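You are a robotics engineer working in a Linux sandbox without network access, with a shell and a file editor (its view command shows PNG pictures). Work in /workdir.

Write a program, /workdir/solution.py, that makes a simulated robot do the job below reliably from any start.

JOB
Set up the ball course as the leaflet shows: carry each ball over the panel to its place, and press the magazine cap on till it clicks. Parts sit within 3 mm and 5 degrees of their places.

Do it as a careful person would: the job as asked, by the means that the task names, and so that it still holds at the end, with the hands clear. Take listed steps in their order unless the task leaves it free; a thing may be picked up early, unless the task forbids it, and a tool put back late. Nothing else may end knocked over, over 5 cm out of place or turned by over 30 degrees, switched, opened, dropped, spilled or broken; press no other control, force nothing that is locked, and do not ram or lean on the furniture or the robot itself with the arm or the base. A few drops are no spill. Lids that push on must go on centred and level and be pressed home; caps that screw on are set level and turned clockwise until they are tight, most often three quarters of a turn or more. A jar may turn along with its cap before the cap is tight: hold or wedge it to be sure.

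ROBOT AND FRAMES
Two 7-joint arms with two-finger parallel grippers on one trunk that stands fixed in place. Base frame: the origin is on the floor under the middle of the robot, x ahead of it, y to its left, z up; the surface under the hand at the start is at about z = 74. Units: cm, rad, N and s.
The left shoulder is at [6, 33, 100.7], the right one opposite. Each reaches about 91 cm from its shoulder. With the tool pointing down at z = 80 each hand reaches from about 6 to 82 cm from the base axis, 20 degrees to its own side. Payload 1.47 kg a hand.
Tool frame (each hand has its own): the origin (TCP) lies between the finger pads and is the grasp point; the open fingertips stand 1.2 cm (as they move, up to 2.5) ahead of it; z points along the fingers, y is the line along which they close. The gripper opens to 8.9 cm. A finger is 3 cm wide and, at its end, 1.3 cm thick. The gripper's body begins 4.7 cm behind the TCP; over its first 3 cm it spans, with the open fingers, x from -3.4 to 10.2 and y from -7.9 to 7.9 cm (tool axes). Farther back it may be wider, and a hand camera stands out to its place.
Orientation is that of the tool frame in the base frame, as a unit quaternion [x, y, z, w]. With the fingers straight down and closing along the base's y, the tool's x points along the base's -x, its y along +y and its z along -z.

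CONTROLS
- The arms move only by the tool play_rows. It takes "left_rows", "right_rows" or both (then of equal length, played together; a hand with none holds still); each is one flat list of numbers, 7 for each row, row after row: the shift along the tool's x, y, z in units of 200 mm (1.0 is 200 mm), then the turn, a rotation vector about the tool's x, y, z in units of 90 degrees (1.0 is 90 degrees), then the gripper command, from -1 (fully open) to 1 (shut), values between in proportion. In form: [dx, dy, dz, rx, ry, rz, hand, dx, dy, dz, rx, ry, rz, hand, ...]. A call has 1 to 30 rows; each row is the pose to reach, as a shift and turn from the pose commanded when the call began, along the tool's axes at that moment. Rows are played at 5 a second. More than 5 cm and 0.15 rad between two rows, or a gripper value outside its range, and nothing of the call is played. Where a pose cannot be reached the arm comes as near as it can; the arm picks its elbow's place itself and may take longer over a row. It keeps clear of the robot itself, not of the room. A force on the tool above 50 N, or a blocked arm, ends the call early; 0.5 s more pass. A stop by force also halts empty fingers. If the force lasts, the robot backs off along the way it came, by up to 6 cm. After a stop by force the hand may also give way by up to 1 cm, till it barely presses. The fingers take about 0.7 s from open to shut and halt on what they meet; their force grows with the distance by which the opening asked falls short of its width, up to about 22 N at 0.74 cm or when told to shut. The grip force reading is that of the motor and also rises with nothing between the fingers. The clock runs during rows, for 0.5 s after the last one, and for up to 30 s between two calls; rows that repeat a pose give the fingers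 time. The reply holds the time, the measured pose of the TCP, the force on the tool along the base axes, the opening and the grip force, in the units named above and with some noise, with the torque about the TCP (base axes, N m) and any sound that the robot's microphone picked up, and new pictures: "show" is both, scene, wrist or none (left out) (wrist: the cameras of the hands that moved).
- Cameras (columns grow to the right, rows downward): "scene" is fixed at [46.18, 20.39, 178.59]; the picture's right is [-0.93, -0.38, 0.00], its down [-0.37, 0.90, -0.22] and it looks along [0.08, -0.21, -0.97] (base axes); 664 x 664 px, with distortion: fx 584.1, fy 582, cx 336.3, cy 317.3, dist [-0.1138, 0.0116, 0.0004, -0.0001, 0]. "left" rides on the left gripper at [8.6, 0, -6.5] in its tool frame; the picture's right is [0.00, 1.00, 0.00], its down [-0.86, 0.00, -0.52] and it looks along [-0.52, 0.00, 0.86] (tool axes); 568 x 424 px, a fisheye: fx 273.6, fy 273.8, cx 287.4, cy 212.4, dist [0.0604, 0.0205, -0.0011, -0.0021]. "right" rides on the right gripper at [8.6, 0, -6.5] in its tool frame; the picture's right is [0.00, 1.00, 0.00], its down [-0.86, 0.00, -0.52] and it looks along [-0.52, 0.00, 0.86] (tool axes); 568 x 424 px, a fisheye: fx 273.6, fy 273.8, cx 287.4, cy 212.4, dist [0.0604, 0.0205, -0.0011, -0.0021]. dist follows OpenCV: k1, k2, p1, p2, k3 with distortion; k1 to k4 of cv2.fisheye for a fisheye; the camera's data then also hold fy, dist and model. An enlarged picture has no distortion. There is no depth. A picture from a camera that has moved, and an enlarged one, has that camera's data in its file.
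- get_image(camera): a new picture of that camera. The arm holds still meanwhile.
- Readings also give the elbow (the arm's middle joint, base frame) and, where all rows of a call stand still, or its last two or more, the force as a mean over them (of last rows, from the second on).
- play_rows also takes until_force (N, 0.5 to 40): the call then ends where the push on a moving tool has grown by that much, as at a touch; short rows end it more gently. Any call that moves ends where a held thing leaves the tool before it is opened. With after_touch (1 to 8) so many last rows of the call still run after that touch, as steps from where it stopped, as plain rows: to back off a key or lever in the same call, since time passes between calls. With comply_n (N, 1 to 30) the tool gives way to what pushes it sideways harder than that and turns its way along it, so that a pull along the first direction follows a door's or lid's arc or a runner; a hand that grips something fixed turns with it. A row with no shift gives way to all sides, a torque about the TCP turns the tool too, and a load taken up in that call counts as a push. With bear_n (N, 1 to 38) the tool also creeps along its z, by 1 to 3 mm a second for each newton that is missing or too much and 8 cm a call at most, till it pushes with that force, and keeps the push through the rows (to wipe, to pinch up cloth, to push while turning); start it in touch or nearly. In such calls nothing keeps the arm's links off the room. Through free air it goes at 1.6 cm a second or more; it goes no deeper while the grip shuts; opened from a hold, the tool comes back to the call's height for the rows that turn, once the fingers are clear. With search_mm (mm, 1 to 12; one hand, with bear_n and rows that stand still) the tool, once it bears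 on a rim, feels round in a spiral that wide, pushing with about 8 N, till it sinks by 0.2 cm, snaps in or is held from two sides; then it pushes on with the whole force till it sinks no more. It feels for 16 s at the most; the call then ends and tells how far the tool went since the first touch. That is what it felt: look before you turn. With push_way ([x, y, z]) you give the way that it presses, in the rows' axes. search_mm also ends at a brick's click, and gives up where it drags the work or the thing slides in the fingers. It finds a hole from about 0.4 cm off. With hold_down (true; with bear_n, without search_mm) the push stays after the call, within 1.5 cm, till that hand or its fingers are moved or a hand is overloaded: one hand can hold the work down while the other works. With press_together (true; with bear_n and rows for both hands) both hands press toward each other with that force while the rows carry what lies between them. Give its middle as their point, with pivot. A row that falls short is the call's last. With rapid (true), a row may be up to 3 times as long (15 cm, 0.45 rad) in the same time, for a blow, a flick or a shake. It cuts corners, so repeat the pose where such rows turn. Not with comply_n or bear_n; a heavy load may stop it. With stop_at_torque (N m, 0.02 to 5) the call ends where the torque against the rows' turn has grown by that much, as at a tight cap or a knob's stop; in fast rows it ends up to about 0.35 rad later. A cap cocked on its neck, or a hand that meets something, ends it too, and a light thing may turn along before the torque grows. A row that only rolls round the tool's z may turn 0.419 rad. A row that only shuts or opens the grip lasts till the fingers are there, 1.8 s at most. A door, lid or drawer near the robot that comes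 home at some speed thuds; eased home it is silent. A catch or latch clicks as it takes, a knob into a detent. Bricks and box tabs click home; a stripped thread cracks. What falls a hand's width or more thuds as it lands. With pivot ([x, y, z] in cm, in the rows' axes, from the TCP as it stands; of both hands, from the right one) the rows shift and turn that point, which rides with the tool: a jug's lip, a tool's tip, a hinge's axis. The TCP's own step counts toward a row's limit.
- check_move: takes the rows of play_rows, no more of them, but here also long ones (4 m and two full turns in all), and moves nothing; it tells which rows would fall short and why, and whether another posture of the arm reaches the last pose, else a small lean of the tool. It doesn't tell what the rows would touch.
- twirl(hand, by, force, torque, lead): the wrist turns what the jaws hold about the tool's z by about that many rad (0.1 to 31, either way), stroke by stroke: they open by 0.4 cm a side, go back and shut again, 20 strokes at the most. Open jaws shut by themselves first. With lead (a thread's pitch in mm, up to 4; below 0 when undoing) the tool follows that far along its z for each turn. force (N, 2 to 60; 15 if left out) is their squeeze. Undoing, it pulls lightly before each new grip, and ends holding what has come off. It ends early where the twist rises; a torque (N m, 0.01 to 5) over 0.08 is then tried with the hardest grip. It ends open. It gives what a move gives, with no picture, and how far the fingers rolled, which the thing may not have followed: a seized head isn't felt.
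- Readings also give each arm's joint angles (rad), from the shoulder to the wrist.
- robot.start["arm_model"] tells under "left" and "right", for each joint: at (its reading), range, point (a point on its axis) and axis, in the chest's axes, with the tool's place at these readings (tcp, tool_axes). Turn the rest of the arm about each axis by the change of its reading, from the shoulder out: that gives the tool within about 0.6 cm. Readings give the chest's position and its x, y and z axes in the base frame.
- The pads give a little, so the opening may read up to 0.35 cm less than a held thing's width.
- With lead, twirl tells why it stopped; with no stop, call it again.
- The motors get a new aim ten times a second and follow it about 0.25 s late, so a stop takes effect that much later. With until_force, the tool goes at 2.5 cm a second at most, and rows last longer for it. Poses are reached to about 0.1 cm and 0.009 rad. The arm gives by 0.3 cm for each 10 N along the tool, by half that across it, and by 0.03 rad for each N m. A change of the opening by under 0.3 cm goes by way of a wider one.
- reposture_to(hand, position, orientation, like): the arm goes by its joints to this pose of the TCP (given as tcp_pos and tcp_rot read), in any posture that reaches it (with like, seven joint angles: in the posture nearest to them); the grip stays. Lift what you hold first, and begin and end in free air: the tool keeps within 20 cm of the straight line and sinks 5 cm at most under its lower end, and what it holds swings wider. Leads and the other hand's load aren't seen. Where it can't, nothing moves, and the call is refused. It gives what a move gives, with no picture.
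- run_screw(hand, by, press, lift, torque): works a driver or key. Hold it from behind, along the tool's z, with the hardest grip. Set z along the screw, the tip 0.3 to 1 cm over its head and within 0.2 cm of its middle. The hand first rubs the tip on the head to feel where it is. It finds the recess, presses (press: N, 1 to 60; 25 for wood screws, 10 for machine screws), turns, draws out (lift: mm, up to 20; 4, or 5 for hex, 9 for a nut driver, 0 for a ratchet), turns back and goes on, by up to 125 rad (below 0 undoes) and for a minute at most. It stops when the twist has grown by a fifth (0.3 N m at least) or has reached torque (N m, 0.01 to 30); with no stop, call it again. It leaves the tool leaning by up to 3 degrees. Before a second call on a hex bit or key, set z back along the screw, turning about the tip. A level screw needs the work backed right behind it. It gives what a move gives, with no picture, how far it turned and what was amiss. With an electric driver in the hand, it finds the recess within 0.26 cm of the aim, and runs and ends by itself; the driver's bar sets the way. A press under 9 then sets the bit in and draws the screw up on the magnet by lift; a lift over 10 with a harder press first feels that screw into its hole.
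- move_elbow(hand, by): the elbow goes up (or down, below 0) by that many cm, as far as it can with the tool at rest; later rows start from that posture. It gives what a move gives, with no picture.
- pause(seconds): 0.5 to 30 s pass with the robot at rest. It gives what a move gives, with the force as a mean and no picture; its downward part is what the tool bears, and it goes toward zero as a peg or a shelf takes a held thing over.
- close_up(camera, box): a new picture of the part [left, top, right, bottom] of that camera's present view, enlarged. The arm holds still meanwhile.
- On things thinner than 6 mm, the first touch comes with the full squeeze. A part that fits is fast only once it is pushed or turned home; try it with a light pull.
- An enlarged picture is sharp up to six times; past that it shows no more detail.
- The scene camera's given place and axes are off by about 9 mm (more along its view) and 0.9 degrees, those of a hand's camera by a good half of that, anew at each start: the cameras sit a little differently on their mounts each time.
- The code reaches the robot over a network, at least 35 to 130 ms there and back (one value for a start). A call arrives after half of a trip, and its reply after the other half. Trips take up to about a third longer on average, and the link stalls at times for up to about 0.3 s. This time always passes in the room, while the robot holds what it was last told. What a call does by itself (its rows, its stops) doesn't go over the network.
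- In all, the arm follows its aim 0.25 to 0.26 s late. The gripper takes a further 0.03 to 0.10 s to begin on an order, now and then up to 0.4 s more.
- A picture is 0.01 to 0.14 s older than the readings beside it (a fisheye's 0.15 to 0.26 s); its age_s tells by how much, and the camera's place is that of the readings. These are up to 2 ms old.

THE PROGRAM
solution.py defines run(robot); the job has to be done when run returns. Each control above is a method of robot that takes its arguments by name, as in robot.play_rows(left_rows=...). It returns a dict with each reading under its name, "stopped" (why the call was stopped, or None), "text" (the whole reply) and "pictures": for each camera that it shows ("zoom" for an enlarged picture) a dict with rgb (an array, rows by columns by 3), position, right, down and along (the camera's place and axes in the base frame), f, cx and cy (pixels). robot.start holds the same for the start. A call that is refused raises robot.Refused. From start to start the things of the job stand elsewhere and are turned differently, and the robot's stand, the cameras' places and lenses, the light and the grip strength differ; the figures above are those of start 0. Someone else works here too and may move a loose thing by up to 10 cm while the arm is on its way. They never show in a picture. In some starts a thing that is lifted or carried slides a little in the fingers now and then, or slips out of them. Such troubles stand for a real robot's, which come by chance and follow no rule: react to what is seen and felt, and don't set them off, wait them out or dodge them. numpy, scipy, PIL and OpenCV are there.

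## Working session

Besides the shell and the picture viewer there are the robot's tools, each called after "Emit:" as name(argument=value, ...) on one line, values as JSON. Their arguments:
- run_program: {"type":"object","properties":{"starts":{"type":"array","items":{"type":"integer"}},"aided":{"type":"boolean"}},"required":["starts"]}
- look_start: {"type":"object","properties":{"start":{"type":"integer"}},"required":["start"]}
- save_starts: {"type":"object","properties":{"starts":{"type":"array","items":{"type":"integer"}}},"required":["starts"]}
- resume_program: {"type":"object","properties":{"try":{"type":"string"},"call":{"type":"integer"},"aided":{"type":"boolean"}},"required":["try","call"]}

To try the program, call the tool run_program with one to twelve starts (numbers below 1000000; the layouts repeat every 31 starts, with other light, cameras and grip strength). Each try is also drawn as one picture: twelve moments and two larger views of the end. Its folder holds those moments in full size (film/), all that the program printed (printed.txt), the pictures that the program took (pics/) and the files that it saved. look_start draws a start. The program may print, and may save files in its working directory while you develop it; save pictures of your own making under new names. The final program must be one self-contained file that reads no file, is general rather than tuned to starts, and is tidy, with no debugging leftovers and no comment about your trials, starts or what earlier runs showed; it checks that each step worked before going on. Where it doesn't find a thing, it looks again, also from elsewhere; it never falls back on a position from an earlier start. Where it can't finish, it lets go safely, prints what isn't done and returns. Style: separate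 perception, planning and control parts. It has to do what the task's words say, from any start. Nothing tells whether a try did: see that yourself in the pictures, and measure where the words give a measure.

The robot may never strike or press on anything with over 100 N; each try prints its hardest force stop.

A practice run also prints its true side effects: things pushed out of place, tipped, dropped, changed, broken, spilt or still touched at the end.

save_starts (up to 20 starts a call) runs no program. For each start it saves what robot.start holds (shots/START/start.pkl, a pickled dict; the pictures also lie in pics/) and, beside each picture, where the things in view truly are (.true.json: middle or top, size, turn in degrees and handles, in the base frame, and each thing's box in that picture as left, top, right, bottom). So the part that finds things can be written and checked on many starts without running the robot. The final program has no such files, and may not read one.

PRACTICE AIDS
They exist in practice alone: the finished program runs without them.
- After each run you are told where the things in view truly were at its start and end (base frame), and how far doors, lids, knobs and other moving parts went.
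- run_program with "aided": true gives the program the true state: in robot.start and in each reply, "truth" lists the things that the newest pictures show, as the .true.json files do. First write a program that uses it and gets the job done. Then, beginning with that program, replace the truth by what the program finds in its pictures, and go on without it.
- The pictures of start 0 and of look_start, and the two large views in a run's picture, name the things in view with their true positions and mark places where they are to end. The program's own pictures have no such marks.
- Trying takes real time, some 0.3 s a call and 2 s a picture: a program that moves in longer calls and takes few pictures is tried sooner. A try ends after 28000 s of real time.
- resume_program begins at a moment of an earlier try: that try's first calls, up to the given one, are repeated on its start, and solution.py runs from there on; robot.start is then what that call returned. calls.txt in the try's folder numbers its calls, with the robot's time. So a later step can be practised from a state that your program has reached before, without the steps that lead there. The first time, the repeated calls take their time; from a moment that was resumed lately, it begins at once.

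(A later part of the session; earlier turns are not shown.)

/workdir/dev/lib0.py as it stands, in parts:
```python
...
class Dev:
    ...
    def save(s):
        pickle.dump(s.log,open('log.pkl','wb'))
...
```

Emit:
run_program(starts=[260,261,262,263,264,265,266,267,268,269,270,271])

```text
start 260: the program ran to its end; ended at 456 s after 286 calls; force stops 0; side effects: none; picture: runs/036_start260/film.png
truly, at the start (base frame, cm): magazine tube middle [60.6, 40.4, 80.1], turned 102.0 degrees; tall ball stand middle [69.4, 11.6, 79.4], turned 93.0 degrees; short ball stand middle [54.8, 32.6, 77.4], turned -112.0 degrees; hurdle plate middle [44.3, 10.2, 79.0], turned -88.0 degrees; practice ball middle [65.0, -29.9, 76.4], turned -72.0 degrees; practice ball middle [40.2, -26.7, 75.9], turned -59.0 degrees; practice ball middle [40.6, -4.0, 75.9], turned 92.0 degrees; practice ball middle [50.3, -2.6, 75.9], turned 127.0 degrees; practice ball middle [48.6, -19.3, 75.9], turned 133.0 degrees; magazine cap middle [81.7, 21.4, 74.9], turned -155.0 degrees; parts rack middle [44.1, 17.2, 75.3], turned -88.0 degrees; ball rack middle [54.9, -31.6, 74.5], turned -91.0 degrees
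truly, at the end (base frame, cm): magazine tube middle [60.5, 11.5, 83.7], turned 71.0 degrees; tall ball stand middle [64.5, -11.0, 82.8], turned 53.0 degrees; short ball stand middle [56.5, -11.0, 80.8], turned -152.0 degrees; hurdle plate middle [60.6, 0.0, 81.2], turned 180.0 degrees; practice ball middle [60.6, 11.6, 79.5], turned -30.0 degrees; practice ball middle [60.4, 11.4, 83.3], turned -24.0 degrees; practice ball middle [64.5, -11.0, 89.6], turned 157.0 degrees; practice ball middle [56.5, -11.0, 85.6], turned 143.0 degrees; magazine cap middle [60.5, 11.5, 89.9], turned -166.0 degrees
The ball course is set up.

start 261: the program ran to its end; ended at 461 s after 291 calls; force stops 0; side effects: none; picture: runs/036_start261/film.png
truly, at the start (base frame, cm): magazine tube middle [76.4, 7.8, 80.1], turned 104.0 degrees; tall ball stand middle [55.8, -23.1, 79.4], turned 100.0 degrees; short ball stand middle [58.5, 15.8, 77.4], turned -35.0 degrees; hurdle plate middle [50.1, -0.7, 79.0], turned -84.0 degrees; practice ball middle [77.8, -32.2, 75.9], turned 60.0 degrees; practice ball middle [45.6, -35.7, 75.9], turned 12.0 degrees; practice ball middle [45.9, -27.7, 75.9], turned -110.0 degrees; practice ball middle [63.7, -49.8, 75.9], turned -108.0 degrees; practice ball middle [46.2, -12.0, 75.9], turned -76.0 degrees; magazine cap middle [76.2, 19.8, 74.9], turned 128.0 degrees; parts rack middle [49.4, 6.3, 75.3], turned -84.0 degrees; ball rack middle [61.5, -38.5, 74.5], turned -90.0 degrees
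truly, at the end (base frame, cm): magazine tube middle [65.5, 1.5, 83.7], turned 94.0 degrees; tall ball stand middle [69.5, -20.9, 82.8], turned 99.0 degrees; short ball stand middle [61.5, -21.0, 80.8], turned -74.0 degrees; hurdle plate middle [65.6, -10.0, 81.2], turned 180.0 degrees; practice ball middle [65.6, 1.6, 79.5], turned 92.0 degrees; practice ball middle [65.4, 1.4, 83.3], turned 43.0 degrees; practice ball middle [69.5, -21.0, 89.6], turned -29.0 degrees; practice ball middle [61.5, -21.0, 85.6], turned -86.0 degrees; magazine cap middle [65.5, 1.5, 89.9], turned 108.0 degrees
The ball course is set up.

start 262: the program ran to its end; ended at 555 s after 356 calls; force stops 0; side effects: none; picture: runs/036_start262/film.png
truly, at the start (base frame, cm): magazine tube middle [71.7, 15.5, 80.1], turned -25.0 degrees; tall ball stand middle [51.3, -2.3, 79.4], turned 178.0 degrees; short ball stand middle [53.7, 29.2, 77.4], turned -149.0 degrees; hurdle plate middle [40.9, 9.2, 79.0], turned -93.0 degrees; practice ball middle [47.1, -9.8, 75.9], turned -130.0 degrees; practice ball middle [70.7, 4.4, 75.9], turned 59.0 degrees; practice ball middle [61.5, -37.6, 75.9], turned -29.0 degrees; practice ball middle [40.9, -20.2, 75.9], turned -108.0 degrees; practice ball middle [44.6, -3.1, 75.9], turned -159.0 degrees; magazine cap middle [62.5, 36.5, 74.9], turned -142.0 degrees; ball rack middle [56.5, -23.5, 74.5], turned -90.0 degrees; parts rack middle [41.2, 16.2, 75.3], turned -93.0 degrees
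truly, at the end (base frame, cm): magazine tube middle [60.5, 16.6, 83.7], turned -33.0 degrees; tall ball stand middle [64.5, -6.0, 82.8], turned -152.0 degrees; short ball stand middle [56.5, -6.0, 80.8], turned 171.0 degrees; hurdle plate middle [60.5, 5.0, 81.2], turned 0.0 degrees; practice ball middle [60.6, 16.5, 79.5], turned -71.0 degrees; practice ball middle [60.3, 16.5, 83.3], turned 91.0 degrees; practice ball middle [64.5, -6.0, 89.6], turned -107.0 degrees; practice ball middle [56.5, -6.0, 85.6], turned -139.0 degrees; magazine cap middle [60.5, 16.6, 89.9], turned -175.0 degrees
Setback: the tube slid in the fingers.
The ball course is set up.

start 263: the program ran to its end; ended at 448 s after 289 calls; force stops 0; side effects: none; picture: runs/036_start263/film.png
truly, at the start (base frame, cm): magazine tube middle [79.5, 5.1, 80.1], turned 67.0 degrees; tall ball stand middle [50.3, 43.4, 79.4], turned -131.0 degrees; short ball stand middle [43.7, 20.9, 75.5], turned 53.0 degrees; hurdle plate middle [52.5, 4.8, 79.0], turned -81.0 degrees; practice ball middle [46.0, -26.5, 75.9], turned 153.0 degrees; practice ball middle [55.5, -12.2, 75.9], turned -22.0 degrees; practice ball middle [78.0, -11.2, 75.9], turned 150.0 degrees; practice ball middle [46.9, -16.6, 75.9], turned -73.0 degrees; practice ball middle [47.6, -5.8, 75.9], turned -168.0 degrees; magazine cap middle [60.8, 31.4, 74.9], turned 40.0 degrees; parts rack middle [51.4, 11.7, 75.3], turned -81.0 degrees
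truly, at the end (base frame, cm): magazine tube middle [65.4, 16.5, 83.7], turned 66.0 degrees; tall ball stand middle [69.5, -6.0, 82.8], turned -163.0 degrees; short ball stand middle [61.5, -6.0, 80.8], turned -103.0 degrees; hurdle plate middle [65.6, 5.0, 81.2], turned 0.0 degrees; practice ball middle [65.6, 16.5, 79.5], turned -169.0 degrees; practice ball middle [65.3, 16.6, 83.3], turned -83.0 degrees; practice ball middle [69.5, -6.0, 89.6], turned -83.0 degrees; practice ball middle [61.5, -6.0, 85.6], turned -178.0 degrees; magazine cap middle [65.4, 16.5, 89.9], turned 20.0 degrees
The ball course is set up.

start 264: the program ran to its end; ended at 560 s after 341 calls; force stops 0; side effects: none; picture: runs/036_start264/film.png
truly, at the start (base frame, cm): magazine tube middle [41.6, 34.1, 80.1], turned -174.0 degrees; tall ball stand middle [53.0, 30.7, 79.4], turned 55.0 degrees; short ball stand middle [69.7, 9.8, 77.4], turned 79.0 degrees; hurdle plate middle [37.6, 4.9, 79.0], turned -101.0 degrees; practice ball middle [44.3, -16.4, 75.9], turned 54.0 degrees; practice ball middle [46.1, -31.1, 76.4], turned -89.0 degrees; practice ball middle [70.8, -4.4, 75.9], turned 171.0 degrees; practice ball middle [37.0, -6.2, 75.9], turned 92.0 degrees; practice ball middle [69.3, -11.8, 75.9], turned -171.0 degrees; magazine cap middle [49.5, 22.3, 74.9], turned 20.0 degrees; ball rack middle [55.2, -31.0, 74.5], turned -94.0 degrees; parts rack middle [39.0, 11.7, 75.3], turned -101.0 degrees
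truly, at the end (base frame, cm): magazine tube middle [55.5, 11.5, 83.7], turned 171.0 degrees; tall ball stand middle [59.5, -11.0, 82.8], turned 15.0 degrees; short ball stand middle [51.5, -11.0, 80.8], turned 50.0 degrees; hurdle plate middle [55.6, 0.0, 81.2], turned -180.0 degrees; practice ball middle [55.4, 11.6, 79.5], turned 84.0 degrees; practice ball middle [55.5, 11.3, 83.3], turned -49.0 degrees; practice ball middle [59.5, -11.0, 89.6], turned 53.0 degrees; practice ball middle [51.5, -11.0, 85.6], turned -161.0 degrees; magazine cap middle [55.5, 11.5, 89.9], turned 53.0 degrees
Setback: the tube slipped out of the fingers.
The ball course is set up.

start 265: the program ran to its end; ended at 695 s after 423 calls; force stops 1, the hardest at 50 N; side effects: bc ring binder was pushed out of place; picture: runs/036_start265/film.png
truly, at the start (base frame, cm): magazine tube middle [60.5, 39.0, 80.1], turned -169.0 degrees; tall ball stand middle [38.2, 33.6, 79.4], turned -175.0 degrees; short ball stand middle [56.5, 24.1, 77.4], turned -146.0 degrees; hurdle plate middle [26.3, 18.5, 79.0], turned -100.0 degrees; practice ball middle [42.5, -4.6, 75.9], turned -117.0 degrees; practice ball middle [32.6, 1.5, 75.9], turned -95.0 degrees; practice ball middle [56.0, 3.7, 75.9], turned 96.0 degrees; practice ball middle [38.9, -24.5, 75.9], turned -141.0 degrees; practice ball middle [29.4, -27.6, 75.9], turned -98.0 degrees; magazine cap middle [49.3, 46.2, 74.9], turned -49.0 degrees; ball rack middle [41.5, -13.5, 74.5], turned -90.0 degrees; parts rack middle [27.5, 25.4, 75.3], turned -100.0 degrees; ring binder middle [67.5, -42.0, 89.9], turned -90.0 degrees; leaflet middle [74.9, 10.2, 87.3], turned -88.0 degrees
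truly, at the end (base frame, cm): magazine tube middle [45.5, 26.5, 83.7], turned 174.0 degrees; tall ball stand middle [49.5, 4.0, 82.8], turned -66.0 degrees; short ball stand middle [41.5, 4.0, 80.8], turned -174.0 degrees; hurdle plate middle [45.5, 15.0, 81.2], turned 180.0 degrees; practice ball middle [45.7, 26.5, 79.5], turned -49.0 degrees; practice ball middle [45.4, 26.6, 83.3], turned -85.0 degrees; practice ball middle [45.7, 26.5, 87.1], turned 76.0 degrees; practice ball middle [49.5, 4.0, 89.6], turned -160.0 degrees; practice ball middle [41.5, 4.0, 85.6], turned -68.0 degrees; magazine cap middle [45.5, 26.5, 89.9], turned -91.0 degrees; parts rack middle [27.5, 25.4, 75.3], turned -100.0 degrees
Setback: the tube slid in the fingers.
Setback: the tall stand slipped out of the fingers.
Setback: the tall stand slipped out of the fingers.
The ball course is set up.

start 266: the program ran to its end; ended at 433 s after 289 calls; force stops 0; side effects: none; picture: runs/036_start266/film.png
truly, at the start (base frame, cm): magazine tube middle [72.8, -9.1, 80.1], turned 53.0 degrees; tall ball stand middle [69.7, 0.7, 79.4], turned 144.0 degrees; short ball stand middle [37.9, 10.3, 77.4], turned 165.0 degrees; hurdle plate middle [45.4, -10.7, 79.0], turned -91.0 degrees; practice ball middle [48.0, -22.7, 75.9], turned 61.0 degrees; practice ball middle [40.3, -24.0, 75.9], turned 81.0 degrees; practice ball middle [73.7, -21.9, 75.9], turned 82.0 degrees; practice ball middle [58.3, -51.7, 75.9], turned -47.0 degrees; practice ball middle [40.4, -41.0, 75.9], turned 47.0 degrees; magazine cap middle [62.6, 17.6, 74.9], turned 140.0 degrees; parts rack middle [45.6, -3.7, 75.3], turned -91.0 degrees; ball rack middle [56.5, -38.5,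 74.5], turned -90.0 degrees; leaflet middle [89.7, -8.0, 87.3], turned -85.0 degrees
truly, at the end (base frame, cm): magazine tube middle [60.5, 1.5, 83.7], turned 63.0 degrees; tall ball stand middle [64.5, -21.0, 82.8], turned 135.0 degrees; short ball stand middle [56.5, -21.0, 80.8], turned 125.0 degrees; hurdle plate middle [60.5, -10.0, 81.2], turned 180.0 degrees; practice ball middle [60.4, 1.5, 79.5], turned 93.0 degrees; practice ball middle [60.7, 1.5, 83.3], turned 106.0 degrees; practice ball middle [64.5, -21.0, 89.6], turned -17.0 degrees; practice ball middle [56.5, -21.0, 85.6], turned 77.0 degrees; magazine cap middle [60.5, 1.5, 89.9], turned 130.0 degrees
The ball course is set up.

start 267: the program ran to its end; ended at 467 s after 304 calls; force stops 0; side effects: none; picture: runs/036_start267/film.png
truly, at the start (base frame, cm): magazine tube middle [64.3, 31.0, 80.1], turned -156.0 degrees; tall ball stand middle [65.1, 18.3, 79.4], turned -97.0 degrees; short ball stand middle [33.8, 8.8, 77.4], turned 177.0 degrees; hurdle plate middle [42.0, 14.5, 79.0], turned -104.0 degrees; practice ball middle [42.4, -10.7, 75.9], turned 159.0 degrees; practice ball middle [34.3, -18.8, 75.9], turned 130.0 degrees; practice ball middle [59.4, -37.6, 75.9], turned -160.0 degrees; practice ball middle [45.6, -37.3, 75.9], turned -81.0 degrees; practice ball middle [66.2, 1.6, 75.9], turned -151.0 degrees; magazine cap middle [48.8, 43.1, 74.9], turned 117.0 degrees; ball rack middle [51.5, -23.5, 74.5], turned -90.0 degrees; parts rack middle [43.7, 21.3, 75.3], turned -104.0 degrees
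truly, at the end (base frame, cm): magazine tube middle [55.5, 16.5, 83.7], turned -176.0 degrees; tall ball stand middle [59.5, -6.0, 82.8], turned -126.0 degrees; short ball stand middle [51.5, -6.0, 80.8], turned 176.0 degrees; hurdle plate middle [55.6, 5.1, 81.2], turned -180.0 degrees; practice ball middle [55.7, 16.5, 79.5], turned 179.0 degrees; practice ball middle [55.4, 16.7, 83.3], turned -180.0 degrees; practice ball middle [59.5, -6.0, 89.6], turned -41.0 degrees; practice ball middle [51.5, -6.0, 85.6], turned 179.0 degrees; magazine cap middle [55.5, 16.5, 89.9], turned 95.0 degrees
The ball course is set up.

start 268: the program ran to its end; ended at 452 s after 282 calls; force stops 0; side effects: none; picture: runs/036_start268/film.png
truly, at the start (base frame, cm): magazine tube middle [65.8, 27.9, 80.1], turned 149.0 degrees; tall ball stand middle [33.1, 22.1, 79.4], turned -32.0 degrees; short ball stand middle [48.9, 32.6, 77.4], turned 152.0 degrees; hurdle plate middle [41.4, 8.1, 79.0], turned -89.0 degrees; practice ball middle [36.3, -32.8, 75.9], turned -60.0 degrees; practice ball middle [38.0, -8.3, 75.9], turned 128.0 degrees; practice ball middle [66.5, -22.6, 75.9], turned 88.0 degrees; practice ball middle [66.1, -15.9, 75.9], turned -46.0 degrees; practice ball middle [45.1, -16.0, 75.9], turned 147.0 degrees; magazine cap middle [69.1, 8.8, 74.9], turned 164.0 degrees; parts rack middle [41.3, 15.1, 75.3], turned -89.0 degrees; ball rack middle [51.5, -28.5, 74.5], turned -90.0 degrees
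truly, at the end (base frame, cm): magazine tube middle [55.5, 11.5, 83.7], turned 130.0 degrees; tall ball stand middle [59.5, -11.0, 82.8], turned -72.0 degrees; short ball stand middle [51.5, -10.9, 80.8], turned 113.0 degrees; hurdle plate middle [55.6, 0.0, 81.2], turned 180.0 degrees; practice ball middle [55.3, 11.6, 79.5], turned -22.0 degrees; practice ball middle [55.6, 11.4, 83.3], turned 139.0 degrees; practice ball middle [59.5, -11.0, 89.6], turned -6.0 degrees; practice ball middle [51.5, -10.9, 85.6], turned 145.0 degrees; magazine cap middle [55.5, 11.5, 89.9], turned 155.0 degrees
The ball course is set up.

start 269: the program ran to its end; ended at 454 s after 292 calls; force stops 0; side effects: none; picture: runs/036_start269/film.png
truly, at the start (base frame, cm): magazine tube middle [84.1, 34.8, 80.1], turned 38.0 degrees; tall ball stand middle [69.6, 20.2, 79.4], turned -21.0 degrees; short ball stand middle [74.5, 28.1, 77.4], turned -86.0 degrees; hurdle plate middle [42.7, 9.8, 79.0], turned -85.0 degrees; practice ball middle [54.7, -35.7, 75.9], turned -129.0 degrees; practice ball middle [70.5, -12.6, 75.9], turned -124.0 degrees; practice ball middle [50.2, -5.3, 75.9], turned -57.0 degrees; practice ball middle [74.3, -27.6, 75.9], turned 132.0 degrees; practice ball middle [41.5, -15.6, 75.9], turned -144.0 degrees; magazine cap middle [58.5, 30.0, 74.9], turned 89.0 degrees; ball rack middle [56.5, -23.5, 74.5], turned -90.0 degrees; parts rack middle [42.1, 16.7, 75.3], turned -85.0 degrees
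truly, at the end (base frame, cm): magazine tube middle [60.5, 16.5, 83.7], turned 13.0 degrees; tall ball stand middle [64.5, -6.0, 82.8], turned -51.0 degrees; short ball stand middle [56.5, -6.0, 80.8], turned -152.0 degrees; hurdle plate middle [60.5, 5.0, 81.2], turned 0.0 degrees; practice ball middle [60.4, 16.6, 79.5], turned -84.0 degrees; practice ball middle [60.7, 16.5, 83.3], turned -147.0 degrees; practice ball middle [60.4, 16.6, 87.1], turned -72.0 degrees; practice ball middle [64.5, -6.0, 89.6], turned 152.0 degrees; practice ball middle [56.5, -6.0, 85.6], turned -154.0 degrees; magazine cap middle [60.5, 16.5, 89.9], turned 27.0 degrees
The ball course is set up.

start 270: the program ran to its end; ended at 709 s after 390 calls; force stops 0; side effects: none; picture: runs/036_start270/film.png
truly, at the start (base frame, cm): magazine tube middle [62.0, 22.5, 80.1], turned 61.0 degrees; tall ball stand middle [47.3, 39.2, 79.4], turned 13.0 degrees; short ball stand middle [63.9, 13.4, 77.4], turned -23.0 degrees; hurdle plate middle [35.7, 10.2, 79.0], turned -100.0 degrees; practice ball middle [60.4, -6.3, 75.9], turned 99.0 degrees; practice ball middle [39.8, -0.4, 75.9], turned -167.0 degrees; practice ball middle [31.6, -6.0, 75.9], turned 148.0 degrees; practice ball middle [53.9, -39.9, 75.9], turned -135.0 degrees; practice ball middle [31.5, -13.3, 75.9], turned 116.0 degrees; magazine cap middle [62.3, 3.5, 74.9], turned 147.0 degrees; ball rack middle [46.5, -23.5, 74.5], turned -90.0 degrees; parts rack middle [37.0, 17.1, 75.3], turned -100.0 degrees; ring binder middle [72.5, -52.0, 89.9], turned -90.0 degrees
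truly, at the end (base frame, cm): magazine tube middle [50.5, 16.5, 83.7], turned 59.0 degrees; tall ball stand middle [54.5, -5.9, 82.8], turned -37.0 degrees; short ball stand middle [46.5, -6.0, 80.8], turned -43.0 degrees; hurdle plate middle [50.6, 5.0, 81.2], turned -180.0 degrees; practice ball middle [50.4, 16.7, 79.5], turned 67.0 degrees; practice ball middle [50.4, 16.4, 83.3], turned 170.0 degrees; practice ball middle [54.5, -5.9, 89.6], turned -115.0 degrees; practice ball middle [46.5, -6.0, 85.6], turned 116.0 degrees; magazine cap middle [50.5, 16.5, 89.9], turned 117.0 degrees
Setback: the tube slipped out of the fingers.
Setback: the tube slid in the fingers.
The ball course is set up.

start 271: the program ran to its end; ended at 474 s after 288 calls; force stops 0; side effects: none; picture: runs/036_start271/film.png
truly, at the start (base frame, cm): magazine tube middle [54.2, 46.9, 80.1], turned 17.0 degrees; tall ball stand middle [74.0, 28.3, 79.4], turned -46.0 degrees; short ball stand middle [44.3, 41.3, 77.4], turned 93.0 degrees; hurdle plate middle [46.9, 16.8, 79.0], turned -90.0 degrees; practice ball middle [69.8, -29.1, 75.9], turned -165.0 degrees; practice ball middle [48.6, 5.0, 75.9], turned -137.0 degrees; practice ball middle [50.9, -33.2, 75.9], turned 100.0 degrees; practice ball middle [46.3, -16.4, 75.9], turned 115.0 degrees; practice ball middle [55.4, 7.2, 75.9], turned -161.0 degrees; magazine cap middle [63.0, 40.1, 74.9], turned -136.0 degrees; parts rack middle [46.9, 23.8, 75.3], turned -90.0 degrees; ball rack middle [61.5, -18.5, 74.5], turned -90.0 degrees
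truly, at the end (base frame, cm): magazine tube middle [65.5, 21.5, 83.7], turned -17.0 degrees; tall ball stand middle [69.5, -1.0, 82.8], turned -86.0 degrees; short ball stand middle [61.5, -1.0, 80.8], turned 51.0 degrees; hurdle plate middle [65.6, 10.0, 81.2], turned 0.0 degrees; practice ball middle [65.4, 21.4, 79.5], turned 168.0 degrees; practice ball middle [65.7, 21.6, 83.3], turned -117.0 degrees; practice ball middle [69.5, -1.0, 89.6], turned 125.0 degrees; practice ball middle [61.5, -1.0, 85.6], turned 178.0 degrees; magazine cap middle [65.5, 21.5, 89.9], turned -157.0 degrees
The ball course is set up.
```

View /workdir/runs/036_start265/film.png

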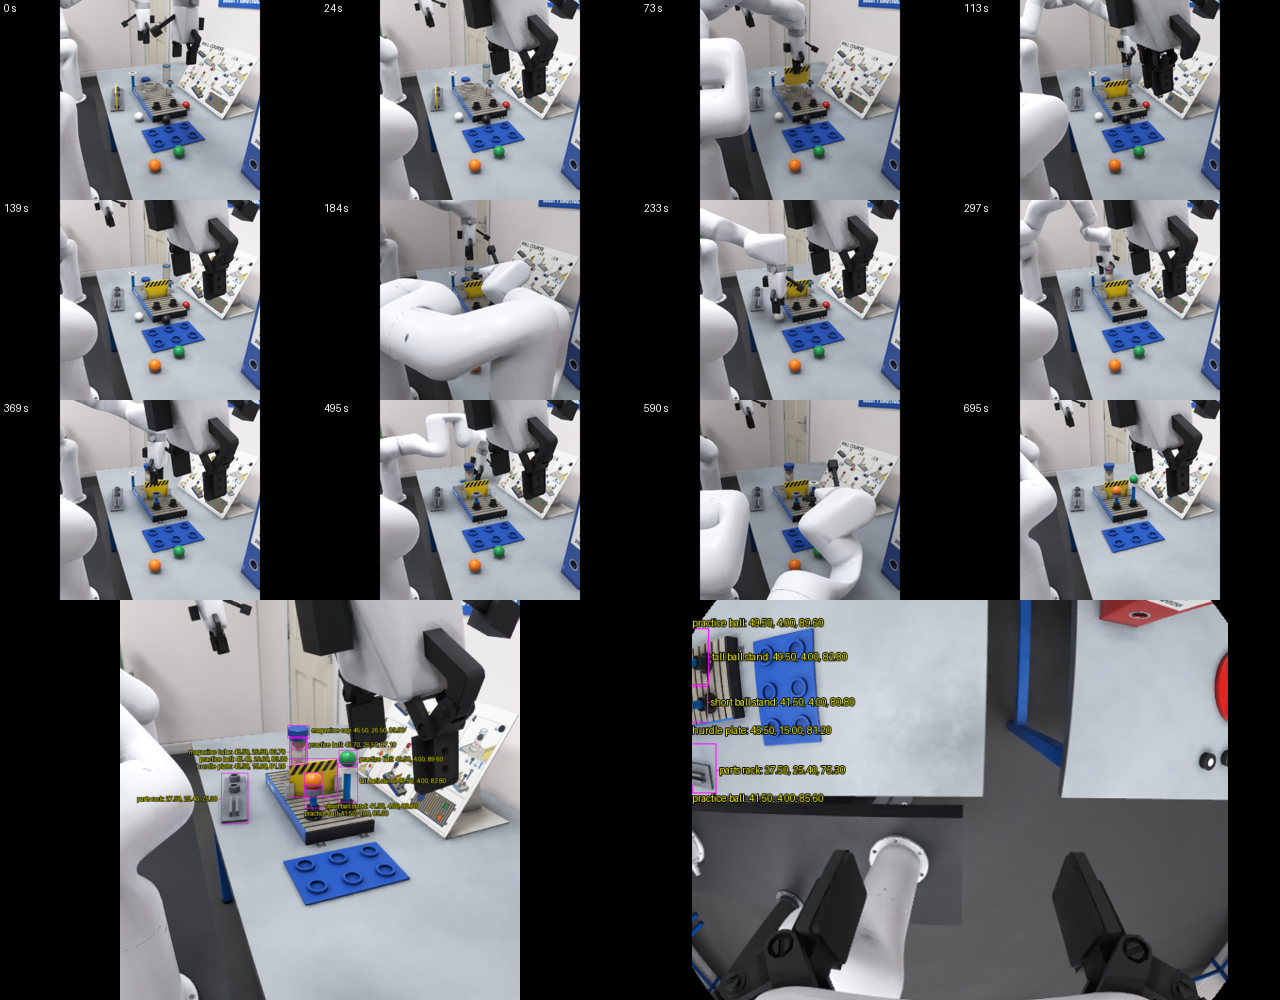

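```bash
cd /workdir && ls runs/036_start265 runs/036_start265/film; ls runs/036_start265/pics | wc -l; cat runs/036_start265/printed.txt; grep -n -i -E "force|stop" runs/036_start265/calls.txt | cut -c1-260 | head -40; sed -n 1,5p runs/036_start265/calls.txt | cut -c1-300
```

```text
runs/036_start265:
calls.txt
film
film.png
pics
printed.txt
solution.py

runs/036_start265/film:
00_0s.png
01_24s.png
02_73s.png
03_113s.png
04_139s.png
05_184s.png
06_233s.png
07_297s.png
08_369s.png
09_495s.png
10_590s.png
11_695s.png
276
Setback: the tube slid in the fingers.
Setback: the tall stand slipped out of the fingers.
Setback: the tall stand slipped out of the fingers.
The ball course is set up.
1 2.2 s play_rows
2 5.2 s play_rows
3 6.8 s play_rows
4 6.9 s get_image
5 7.0 s get_image
```

```bash
cd /workdir && awk '$2>380 && $2<620' runs/036_start265/calls.txt | paste -sd' ' | sed 's/ s /s:/g' | fold -w 200; ls runs/036_start265/pics | grep png | tail -70 | paste -sd' ' | fold -w 200; cat dev/rec.py; cat dev/common.py
```

```text
240 380.8s:play_rows 241 382.2s:play_rows 242 382.3s:close_up 243 388.5s:play_rows 244 389.7s:play_rows 245 390.7s:play_rows 246 393.2s:play_rows 247 395.5s:play_rows 248 395.6s:get_image 249 395.7s:g
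et_image 250 397.5s:play_rows 251 397.6s:get_image 252 397.8s:get_image 253 400.0s:play_rows 254 400.1s:get_image 255 403.2s:play_rows 256 403.3s:get_image 257 406.0s:play_rows 258 406.1s:get_image 25
9 408.9s:play_rows 260 409.0s:get_image 261 411.6s:play_rows 262 411.7s:get_image 263 442.9s:play_rows 264 443.0s:check_move 265 443.1s:check_move 266 443.2s:check_move 267 443.3s:check_move 268 443.4
s:get_image 269 446.7s:play_rows 270 446.8s:close_up 271 449.7s:play_rows 272 450.9s:play_rows 273 452.3s:play_rows 274 452.4s:close_up 275 459.7s:play_rows 276 461.4s:play_rows 277 461.6s:check_move 
278 464.7s:play_rows 279 464.8s:close_up 280 464.9s:close_up 281 467.4s:play_rows 282 468.4s:play_rows 283 470.6s:play_rows 284 472.0s:play_rows 285 473.8s:play_rows 286 473.9s:close_up 287 474.1s:clo
se_up 288 476.0s:play_rows 289 478.2s:play_rows 290 478.3s:close_up 291 478.5s:close_up 292 482.4s:play_rows 293 485.4s:play_rows 294 485.5s:check_move 295 485.6s:check_move 296 485.7s:check_move 297 
485.8s:check_move 298 485.9s:get_image 299 490.7s:play_rows 300 490.8s:close_up 301 494.8s:play_rows 302 495.8s:play_rows 303 497.2s:play_rows 304 498.6s:play_rows 305 498.8s:close_up 306 501.7s:play_
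rows 307 502.9s:play_rows 308 504.0s:play_rows 309 506.0s:play_rows 310 508.2s:play_rows 311 508.3s:get_image 312 508.4s:get_image 313 510.3s:play_rows 314 510.4s:get_image 315 510.5s:get_image 316 51
3.0s:play_rows 317 513.0s:get_image 318 516.2s:play_rows 319 516.3s:get_image 320 519.5s:play_rows 321 519.6s:get_image 322 522.8s:play_rows 323 522.9s:get_image 324 525.5s:play_rows 325 525.6s:get_im
age 326 540.6s:play_rows 327 540.7s:check_move 328 540.8s:check_move 329 540.9s:check_move 330 541.0s:check_move 331 541.1s:get_image 332 545.6s:play_rows 333 545.7s:close_up 334 549.5s:play_rows 335 
550.9s:play_rows 336 552.4s:play_rows 337 552.5s:close_up 338 560.1s:play_rows 339 562.5s:play_rows 340 562.7s:check_move 341 565.5s:play_rows 342 565.6s:close_up 343 565.7s:close_up 344 568.1s:play_r
ows 345 569.1s:play_rows 346 571.3s:play_rows 347 572.9s:play_rows 348 575.2s:play_rows 349 575.3s:close_up 350 575.4s:close_up 351 577.6s:play_rows 352 579.9s:play_rows 353 580.0s:close_up 354 580.1s
:close_up 355 583.4s:play_rows 356 587.5s:reposture_to 357 590.0s:play_rows 358 591.8s:play_rows 359 591.9s:check_move 360 594.6s:play_rows 361 596.8s:reposture_to 362 599.3s:play_rows 363 599.4s:chec
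k_move 364 599.5s:check_move 365 599.6s:get_image 366 611.9s:play_rows 367 612.0s:close_up 368 615.4s:play_rows 369 616.4s:play_rows 370 618.1s:play_rows 371 619.5s:play_rows 372 619.6s:close_up
236_left.png 238_zoom.png 242_zoom.png 248_zoom.png 249_zoom.png 255_zoom.png 256_zoom.png 259_zoom.png 260_zoom.png 268_left.png 270_zoom.png 274_zoom.png 281_left.png 282_right.png 284_left.png 285_
right.png 287_right.png 289_right.png 291_left.png 293_left.png 296_scene.png 303_left.png 305_zoom.png 309_zoom.png 314_zoom.png 315_zoom.png 322_zoom.png 323_zoom.png 326_zoom.png 327_zoom.png 334_l
eft.png 336_zoom.png 342_zoom.png 348_left.png 349_right.png 351_left.png 352_right.png 354_right.png 356_right.png 358_left.png 361_left.png 363_scene.png 369_left.png 371_zoom.png 375_zoom.png 381_z
oom.png 382_zoom.png 388_zoom.png 389_zoom.png 392_zoom.png 393_zoom.png 405_right.png 407_zoom.png 412_zoom.png 416_zoom.png 424_zoom.png 430_right.png 432_zoom.png 436_zoom.png 440_zoom.png 448_zoom
.png 451_left.png 452_right.png 454_left.png 455_right.png 457_right.png 459_right.png 461_left.png 463_left.png 465_scene.png


# ---- development recorder ----
import pickle, time
np.set_printoptions(suppress=True,precision=2,linewidth=200)
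class _Rec:
    def __init__(s, robot):
        s.r = robot; s.start = robot.start; s.Refused = robot.Refused; s.f = open('rec.pkl', 'wb'); s.n = 0; s.clock=0
        pickle.dump(dict(robot.start), s.f)
    def __getattr__(s, name):
        def call(**k):
            try: out = getattr(s.r, name)(**k)
            except s.Refused as e:
                pickle.dump((name, k, {'refused': str(e)}), s.f); s.f.flush(); raise
            s.n += 1; s.clock=out.get('clock',s.clock)
            if out.get('heard') or out.get('stopped'): _log('   call',name,out.get('heard'),(out.get('stopped') or '')[:90])
            _truth(name,out)
            pickle.dump((name, k, dict(out)), s.f); s.f.flush()
            if s.f.tell()>30e6: s.f=open('rec.pkl.%04d'%s.n,'wb')
            return out
        return call
_J=[None];_T={}
_NAMES={PLATE:'hurdle plate',TUBE:'magazine tube',CAP:'magazine cap',SHORT_STAND:'short ball stand',TALL_STAND:'tall ball stand'}
def _mid(th): lo,hi=th.solids.bounds();return (lo+hi)/2
def _true(th,near,out=None):
    L=[t for t in (out or _T.get('last',{})).get('truth',[]) if t['name']==_NAMES.get(th,'practice ball')]
    return min(L,key=lambda t:np.linalg.norm(t['centre']-near)) if L else None
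def _truth(name,out):
    if 'truth' not in out: return
    _T['last']=out
    h=_J[0] and _J[0].handler
    if not h or h.thing is None or _J[0].rig.asked_opening[h.side]>0 or h.side+'_tcp_pos' not in out:
        if not h or h.thing is None: _T.pop('g',None)
        return
    tool=Pose(out[h.side+'_tcp_pos'],Rotation.from_quat(out[h.side+'_tcp_rot']).as_matrix())
    t=_true(h.thing,(tool@h.grip)(_mid(h.thing)),out)
    if t is None: return
    g=tool.inverse()(t['centre']);old=_T.setdefault('g',h.grip(_mid(h.thing)))
    if np.linalg.norm(g-old)>0.16:
        _log('   TRUE slide',h.thing,((g-old)*10).round(1),'tilt',t['tilt'],'at',t['centre'],'open',out[h.side+'_opening']);_T['g']=g
def _terr(th,pose):
    t=_true(th,pose(_mid(th))) if th in PARTS else None
    return ' TERR %s t%s'%(((pose(_mid(th))-t['centre'])*10).round(1),t['tilt']) if t else ''
_R=[None];_LOG=[None]
def _log(*a):
    if _LOG[0] is None: _LOG[0]=open('dev.log','w')
    print('%3d %3d'%(_R[0].n,_R[0].clock),*a,file=_LOG[0]);_LOG[0].flush()
def _pe(a,b): return '%s %s'%(((a.p-b.p)*10).round(1),(rotvec(a.R@b.R.T)*1000).round())
def _wrap(owner,name,fmt):
    f=owner[name] if isinstance(owner,dict) else getattr(owner,name)
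    def g(*a,**k):
        out=f(*a,**k);t=fmt(out,*a,**k)
        if t: _log(t)
        return out
    owner.__setitem__(name,g) if isinstance(owner,dict) else setattr(owner,name,g)
_wrap(Table,'examine',lambda o,self,th,gs,vs,*a,**k:'   ex %s %dv%s %.2f %.2f %s at %s'%(th,len(vs),'' if vs[0].plain else 'z',o.edges,o.colours,_pe(o.pose,gs[0]),o.pose.p)+_terr(th,o.pose))
_wrap(globals(),'plan_transfer',lambda o,tab,seat,*a,**k:not k and 'PLAN %s '%seat.thing+('%s %.1f gap %.2f %s %s'%(o.side,o.cost,o.pick.gap,stance_of(o.side,o.pick.tool).round(),stance_of(o.side,o.place.tool).round()) if o else 'NONE'))
_wrap(Lookout,'measure_grip',lambda o,self,side,th,g:'  grip %s %s open %.2f'%(o.p,_pe(o,g),self.rig.opening(side)))
_wrap(Table,'colour_of',lambda o,self,v,pts:'  peek %s %s'%(o,dict((c,round(float(x),2)) for c,x in zip(COLOURS,colours_at([v],self.panel,pts).mean(0)) if x>.05)))
_wrap(Lookout,'watch',lambda o,self,side,*a:'  watch %s %s'%(self.watcher,stance_of(side,self.rig.tool(side)).round()))
_wrap(Rig,'can_follow',lambda o,self,side,poses:not o and '  CANNOT %s %s'%(side,stance_of(side,poses[0]).round()))
_wrap(globals(),'plan_clearing',lambda o,*a:o and 'CLEAR %s %s'%(o.thing,o.pose.p))
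_wrap(Handler,'height_over',lambda o,self,seat:'  over %s F %s'%(((self.rig.tool(self.side)(self.grip.p)-seat.pose.p)*10).round(1),np.array(self.rig.readings[self.side+'_ft_force'])))
_wrap(Lookout,'check_around',lambda o,*a:o and 'MOVED %s'%o)
_ji=Job.__init__
def _jinit(self,r): _ji(self,r);_J[0]=self
Job.__init__=_jinit
import sys
_S=[None]
def _state(o,self,camera,picture):
    j=_J[0]
    if j is None or j.table is None: return
    if _S[0] is None: _S[0]=open('state.pkl','wb')
    f=sys._getframe();callers=[]
    while f: callers.append(f.f_code.co_name);f=f.f_back
    h=j.handler;P=lambda p:None if p is None else (p.p,p.R)
    pickle.dump(dict(n=_R[0].n,camera=camera,callers=callers[2:12],tool=P(o.tool),opening=o.opening,
        cams={n:(P(c.fault),np.mean(c.offsets,0) if c.offsets else None,c.table_colour) for n,c in self.cameras.items()},
        poses={t.name:P(p) for t,p in j.table.poses.items()},
        tools={s:(P(self.tool(s)),self.opening(s)) for s in SIDES},
        held=h and h.thing and (h.side,h.thing.name,P(h.grip))),_S[0]);_S[0].flush()
_wrap(Rig,'view',_state)
_print=print
def print(*a,**k):
    if 'file' not in k: _log('>>',*a)
    _print(*a,**k)
_attempt=attempt
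def attempt(action,*a):
    def f(*a):
        try: action(*a)
        except Setback: raise
        except Exception:
            import traceback;_log('>> CRASH',traceback.format_exc());raise
    return _attempt(f,*a)
_run = run
def run(robot):
    t = time.time(); c = time.process_time();_R[0]=_Rec(robot)
    try: _run(_R[0])
    finally: print('real %.0f cpu %.0f' % (time.time() - t, time.process_time() - c))
_wrap(Rig,'stretch',lambda o,self,side:'>> UNWIND %s %s'%(side,np.array(self.readings[side+'_joint angles'])))
_wrap(Handler,'beyond_reach',lambda o,self,plan,seat:o and '>> BEYOND %s'%('pick' if o is plan.pick else 'place'))
import pickle,time,json,sys,glob,os
for f in sorted(glob.glob('/workdir/src/[a-f]_*.py')): exec(compile(open(f).read(),f,'exec'))
sys.path.insert(0,'/workdir/dev');from mont import mont
np.set_printoptions(suppress=True,precision=2,linewidth=200)
def loadlog(run):
    cams={n:Camera(n) for n in('scene','left','right')};V=[]
    for e in pickle.load(open(f'/workdir/runs/{run}/log.pkl','rb')):
        if 'pic' not in e: continue
        v=View(e['pic'],cams[e['cam']],None if e['tool'] is None else Pose(*e['tool']),e['opening']);v.tag=e['tag'];v.entry=e;V.append(v)
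    return cams,V
def truth(start):
    T={}
    for c in ('scene','left','right'):
        for t in json.load(open(f'/workdir/shots/{start%31}/pics/000_{c}.true.json'))['things']: T[(t['name'],tuple(t['centre']))]=t
    return list(T.values())
def overlay(v,items,scale=1):
    im=cv2.resize(v.rgb,None,fx=scale,fy=scale,interpolation=cv2.INTER_CUBIC)
    for thing,pose in items:
        eye=pose.inverse()(v.pose.p);e=thing.outline(eye);vis=v.sees(pose(e.point))
        if thing.cover is not None: vis&=~thing.cover.hides(e.point,eye)
        for u in (v.project(pose(e.point[vis]))+.5)*scale-.5: cv2.circle(im,(int(u[0]*16),int(u[1]*16)),11,(255,0,255),-1,cv2.LINE_AA,4)
    return im

import re
BALLS=('black','white','red','green','orange')
def run_truth(run):
    """True poses at the start, by short names (from the saved shots of the same layout)."""
    n=int(run.split('start')[1])%31
    T={}
    for c in ('scene','left','right'):
        for t in json.load(open(f'/workdir/shots/{n}/pics/000_{c}.true.json'))['things']: T.setdefault(t['name'],{})[tuple(t['centre'])]=t
    return {k:list(v.values()) for k,v in T.items()}
def calibrated(run,cache=True):
    cams,V=loadlog(run)
    f=f'/workdir/runs/{run}/cal.pkl'
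    if cache and os.path.exists(f):
        p,R,F=pickle.load(open(f,'rb'))
        for n,c in cams.items(): c.fault=Pose(*F[n])
        return Pose(p,R),V
    g=rough_panel(V[:3])[0]
    pose,ok=calibrate([v for v in V[3:] if v.tag[:4] in('wide','clos','zoom','scen')][:13],g)
    pickle.dump((pose.p,pose.R,{n:(c.fault.p,c.fault.R) for n,c in cams.items()}),open(f,'wb'))
    print(run,'calibrated',pose.p,round(azimuth(pose.R[:,0]),2),len(ok))
    return pose,V
SURVEYS=[os.path.basename(r) for r in sorted(glob.glob('/workdir/runs/00[89]_*'))]
def loadrec(run):
    p=glob.glob(f'/workdir/runs/{run}*/rec.pkl')[0] if not os.path.exists(run) else run;L=[]
    for q in [p]+sorted(glob.glob(p+'.*')):
        f=open(q,'rb')
        while True:
            try: L.append(pickle.load(f))
            except Exception: break
    return L[0],L[1:]
def recpics(L):
    return [(i,k,p) for i,(n,a,r) in enumerate(L) for k,p in (r.get('pictures') or {}).items()]

THINGS={t.name:t for t in (PANEL,PARTS_RACK,BALL_RACK,LEAFLET,BINDER,*PARTS)}
TNAMES={PLATE:'hurdle plate',TUBE:'magazine tube',CAP:'magazine cap',SHORT_STAND:'short ball stand',TALL_STAND:'tall ball stand'}
def mid(th): lo,hi=th.solids.bounds();return (lo+hi)/2
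class Case:
    def __init__(s,run,d,reply):
        s.run,s.d,s.n,s.callers,s.truth,s.reply=run,d,d['n'],d['callers'],reply.get('truth',[]),reply
        s.table=Table(Pose(*d['poses']['panel']),{THINGS[k]:Pose(*v) for k,v in d['poses'].items()})
        s.side,s.thing,s.grip=(d['held'][0],THINGS[d['held'][1]],Pose(*d['held'][2])) if d['held'] else (None,)*3
    @cached_property
    def view(s):
        d=s.d;cam=Camera(d['camera']);fault,off,col=d['cams'][d['camera']];cam.fault=Pose(*fault);cam.table_colour=col
        v=View(list(s.reply['pictures'].values())[0],cam,d['tool'] and Pose(*d['tool']),d['opening'],join([p.placed(Pose(*t)) for k,(t,o) in d['tools'].items() if k!=d['camera'] for p in (HAND_BODY,fingers(o))]))
        if off is not None: cam.offsets=[off]
        return v
    def true(s,th,near):
        L=[t for t in s.truth if t['name']==TNAMES.get(th,'practice ball')]
        return min(L,key=lambda t:np.linalg.norm(t['centre']-near)) if L else None
    def terr(s,th,pose,near=None):
        t=s.true(th,pose(mid(th)) if near is None else near);return (pose(mid(th))-t['centre'])*10 if t else np.full(3,np.nan)
def cases(run,caller=None):
    run=os.path.basename(glob.glob(f'/workdir/runs/{run}*')[0]) if not os.path.exists(f'/workdir/runs/{run}') else run
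    start,L=loadrec(f'/workdir/runs/{run}/rec.pkl');L=[l for l in L if 'refused' not in l[2]];f=open(f'/workdir/runs/{run}/state.pkl','rb');out=[]
    while True:
        try: d=pickle.load(f)
        except Exception: return out
        if caller is None or caller in d['callers']: out.append(Case(run,d,L[d['n']-1][2]))
def runs(pat): return [os.path.basename(r) for r in sorted(glob.glob('/workdir/runs/'+pat))]

for f in sorted(glob.glob('/workdir/src/[gh]_*.py')): exec(compile(open(f).read(),f,'exec'))
def survey_of(run):
    """A lookout with the calibrated views of a dev run's first survey, and the true things."""
    f=open(f'/workdir/runs/{run}/rec.pkl','rb');start=pickle.load(f);d=pickle.load(open(f'/workdir/runs/{run}/state.pkl','rb'))
    class R: pass
    R.start=start;rig=Rig(R);views=[];T={}
    for t in start['truth']: T.setdefault(t['name'],{})[tuple(t['centre'])]=t
    while True:
        name,k,r=pickle.load(f)
        for t in r.get('truth',[]): T.setdefault(t['name'],{})[tuple(t['centre'])]=t
        if name=='get_image':
            views.append(rig.view(k['camera'],r['pictures'][k['camera']]))
            if k['camera']=='scene': break
        elif name=='play_rows': rig.readings.update(r)
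    for n,(fault,off,col) in d['cams'].items():
        rig.cameras[n].fault=Pose(*fault)
        if off is not None: rig.cameras[n].offsets=[off]
    L=Lookout(rig);L.table=Table(Pose(*d['poses']['panel']))
    return L,views,{k:list(v.values()) for k,v in T.items()}
```

```bash
cd /workdir/dev && cat mont.py; cd /workdir && python3 -c "
from PIL import Image
fs=['runs/036_start265/film/09_495s.png','runs/036_start265/film/10_590s.png','runs/036_start265/pics/363_scene.png','runs/036_start265/pics/465_scene.png','runs/036_start265/pics/452_right.png','runs/036_start265/pics/455_right.png']
W=Image.new('RGB',(1800,1200))
for i,f in enumerate(fs):
    im=Image.open(f).convert('RGB');im.thumbnail((600,600));W.paste(im,(600*(i%3),600*(i//3)))
W.save('v/b265.png')"
```

```text
import sys,pickle,numpy as np
from PIL import Image,ImageDraw
def mont(ims,out,cols=3,tags=None,scale=1):
    ims=[Image.fromarray(i) if isinstance(i,np.ndarray) else i for i in ims]
    if scale!=1: ims=[i.resize((int(i.width*scale),int(i.height*scale)),Image.LANCZOS) for i in ims]
    w=max(i.width for i in ims);h=max(i.height for i in ims)
    W=Image.new('RGB',(w*cols,h*((len(ims)+cols-1)//cols)))
    for k,i in enumerate(ims):
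        W.paste(i,((k%cols)*w,(k//cols)*h))
        if tags: ImageDraw.Draw(W).text(((k%cols)*w+3,(k//cols)*h+3),str(tags[k]),fill=(255,0,255))
    W.save(out)
if __name__=='__main__':
    L=pickle.load(open(sys.argv[1]+'/log.pkl','rb'))
    tags=sys.argv[2].split(',')
    E=[e for t in tags for e in L if e['tag']==t]
    mont([e['pic']['rgb'] for e in E],'/workdir/v/a.png',int(sys.argv[3]) if len(sys.argv)>3 else 3,[e['tag'] for e in E],float(sys.argv[4]) if len(sys.argv)>4 else 1)
```

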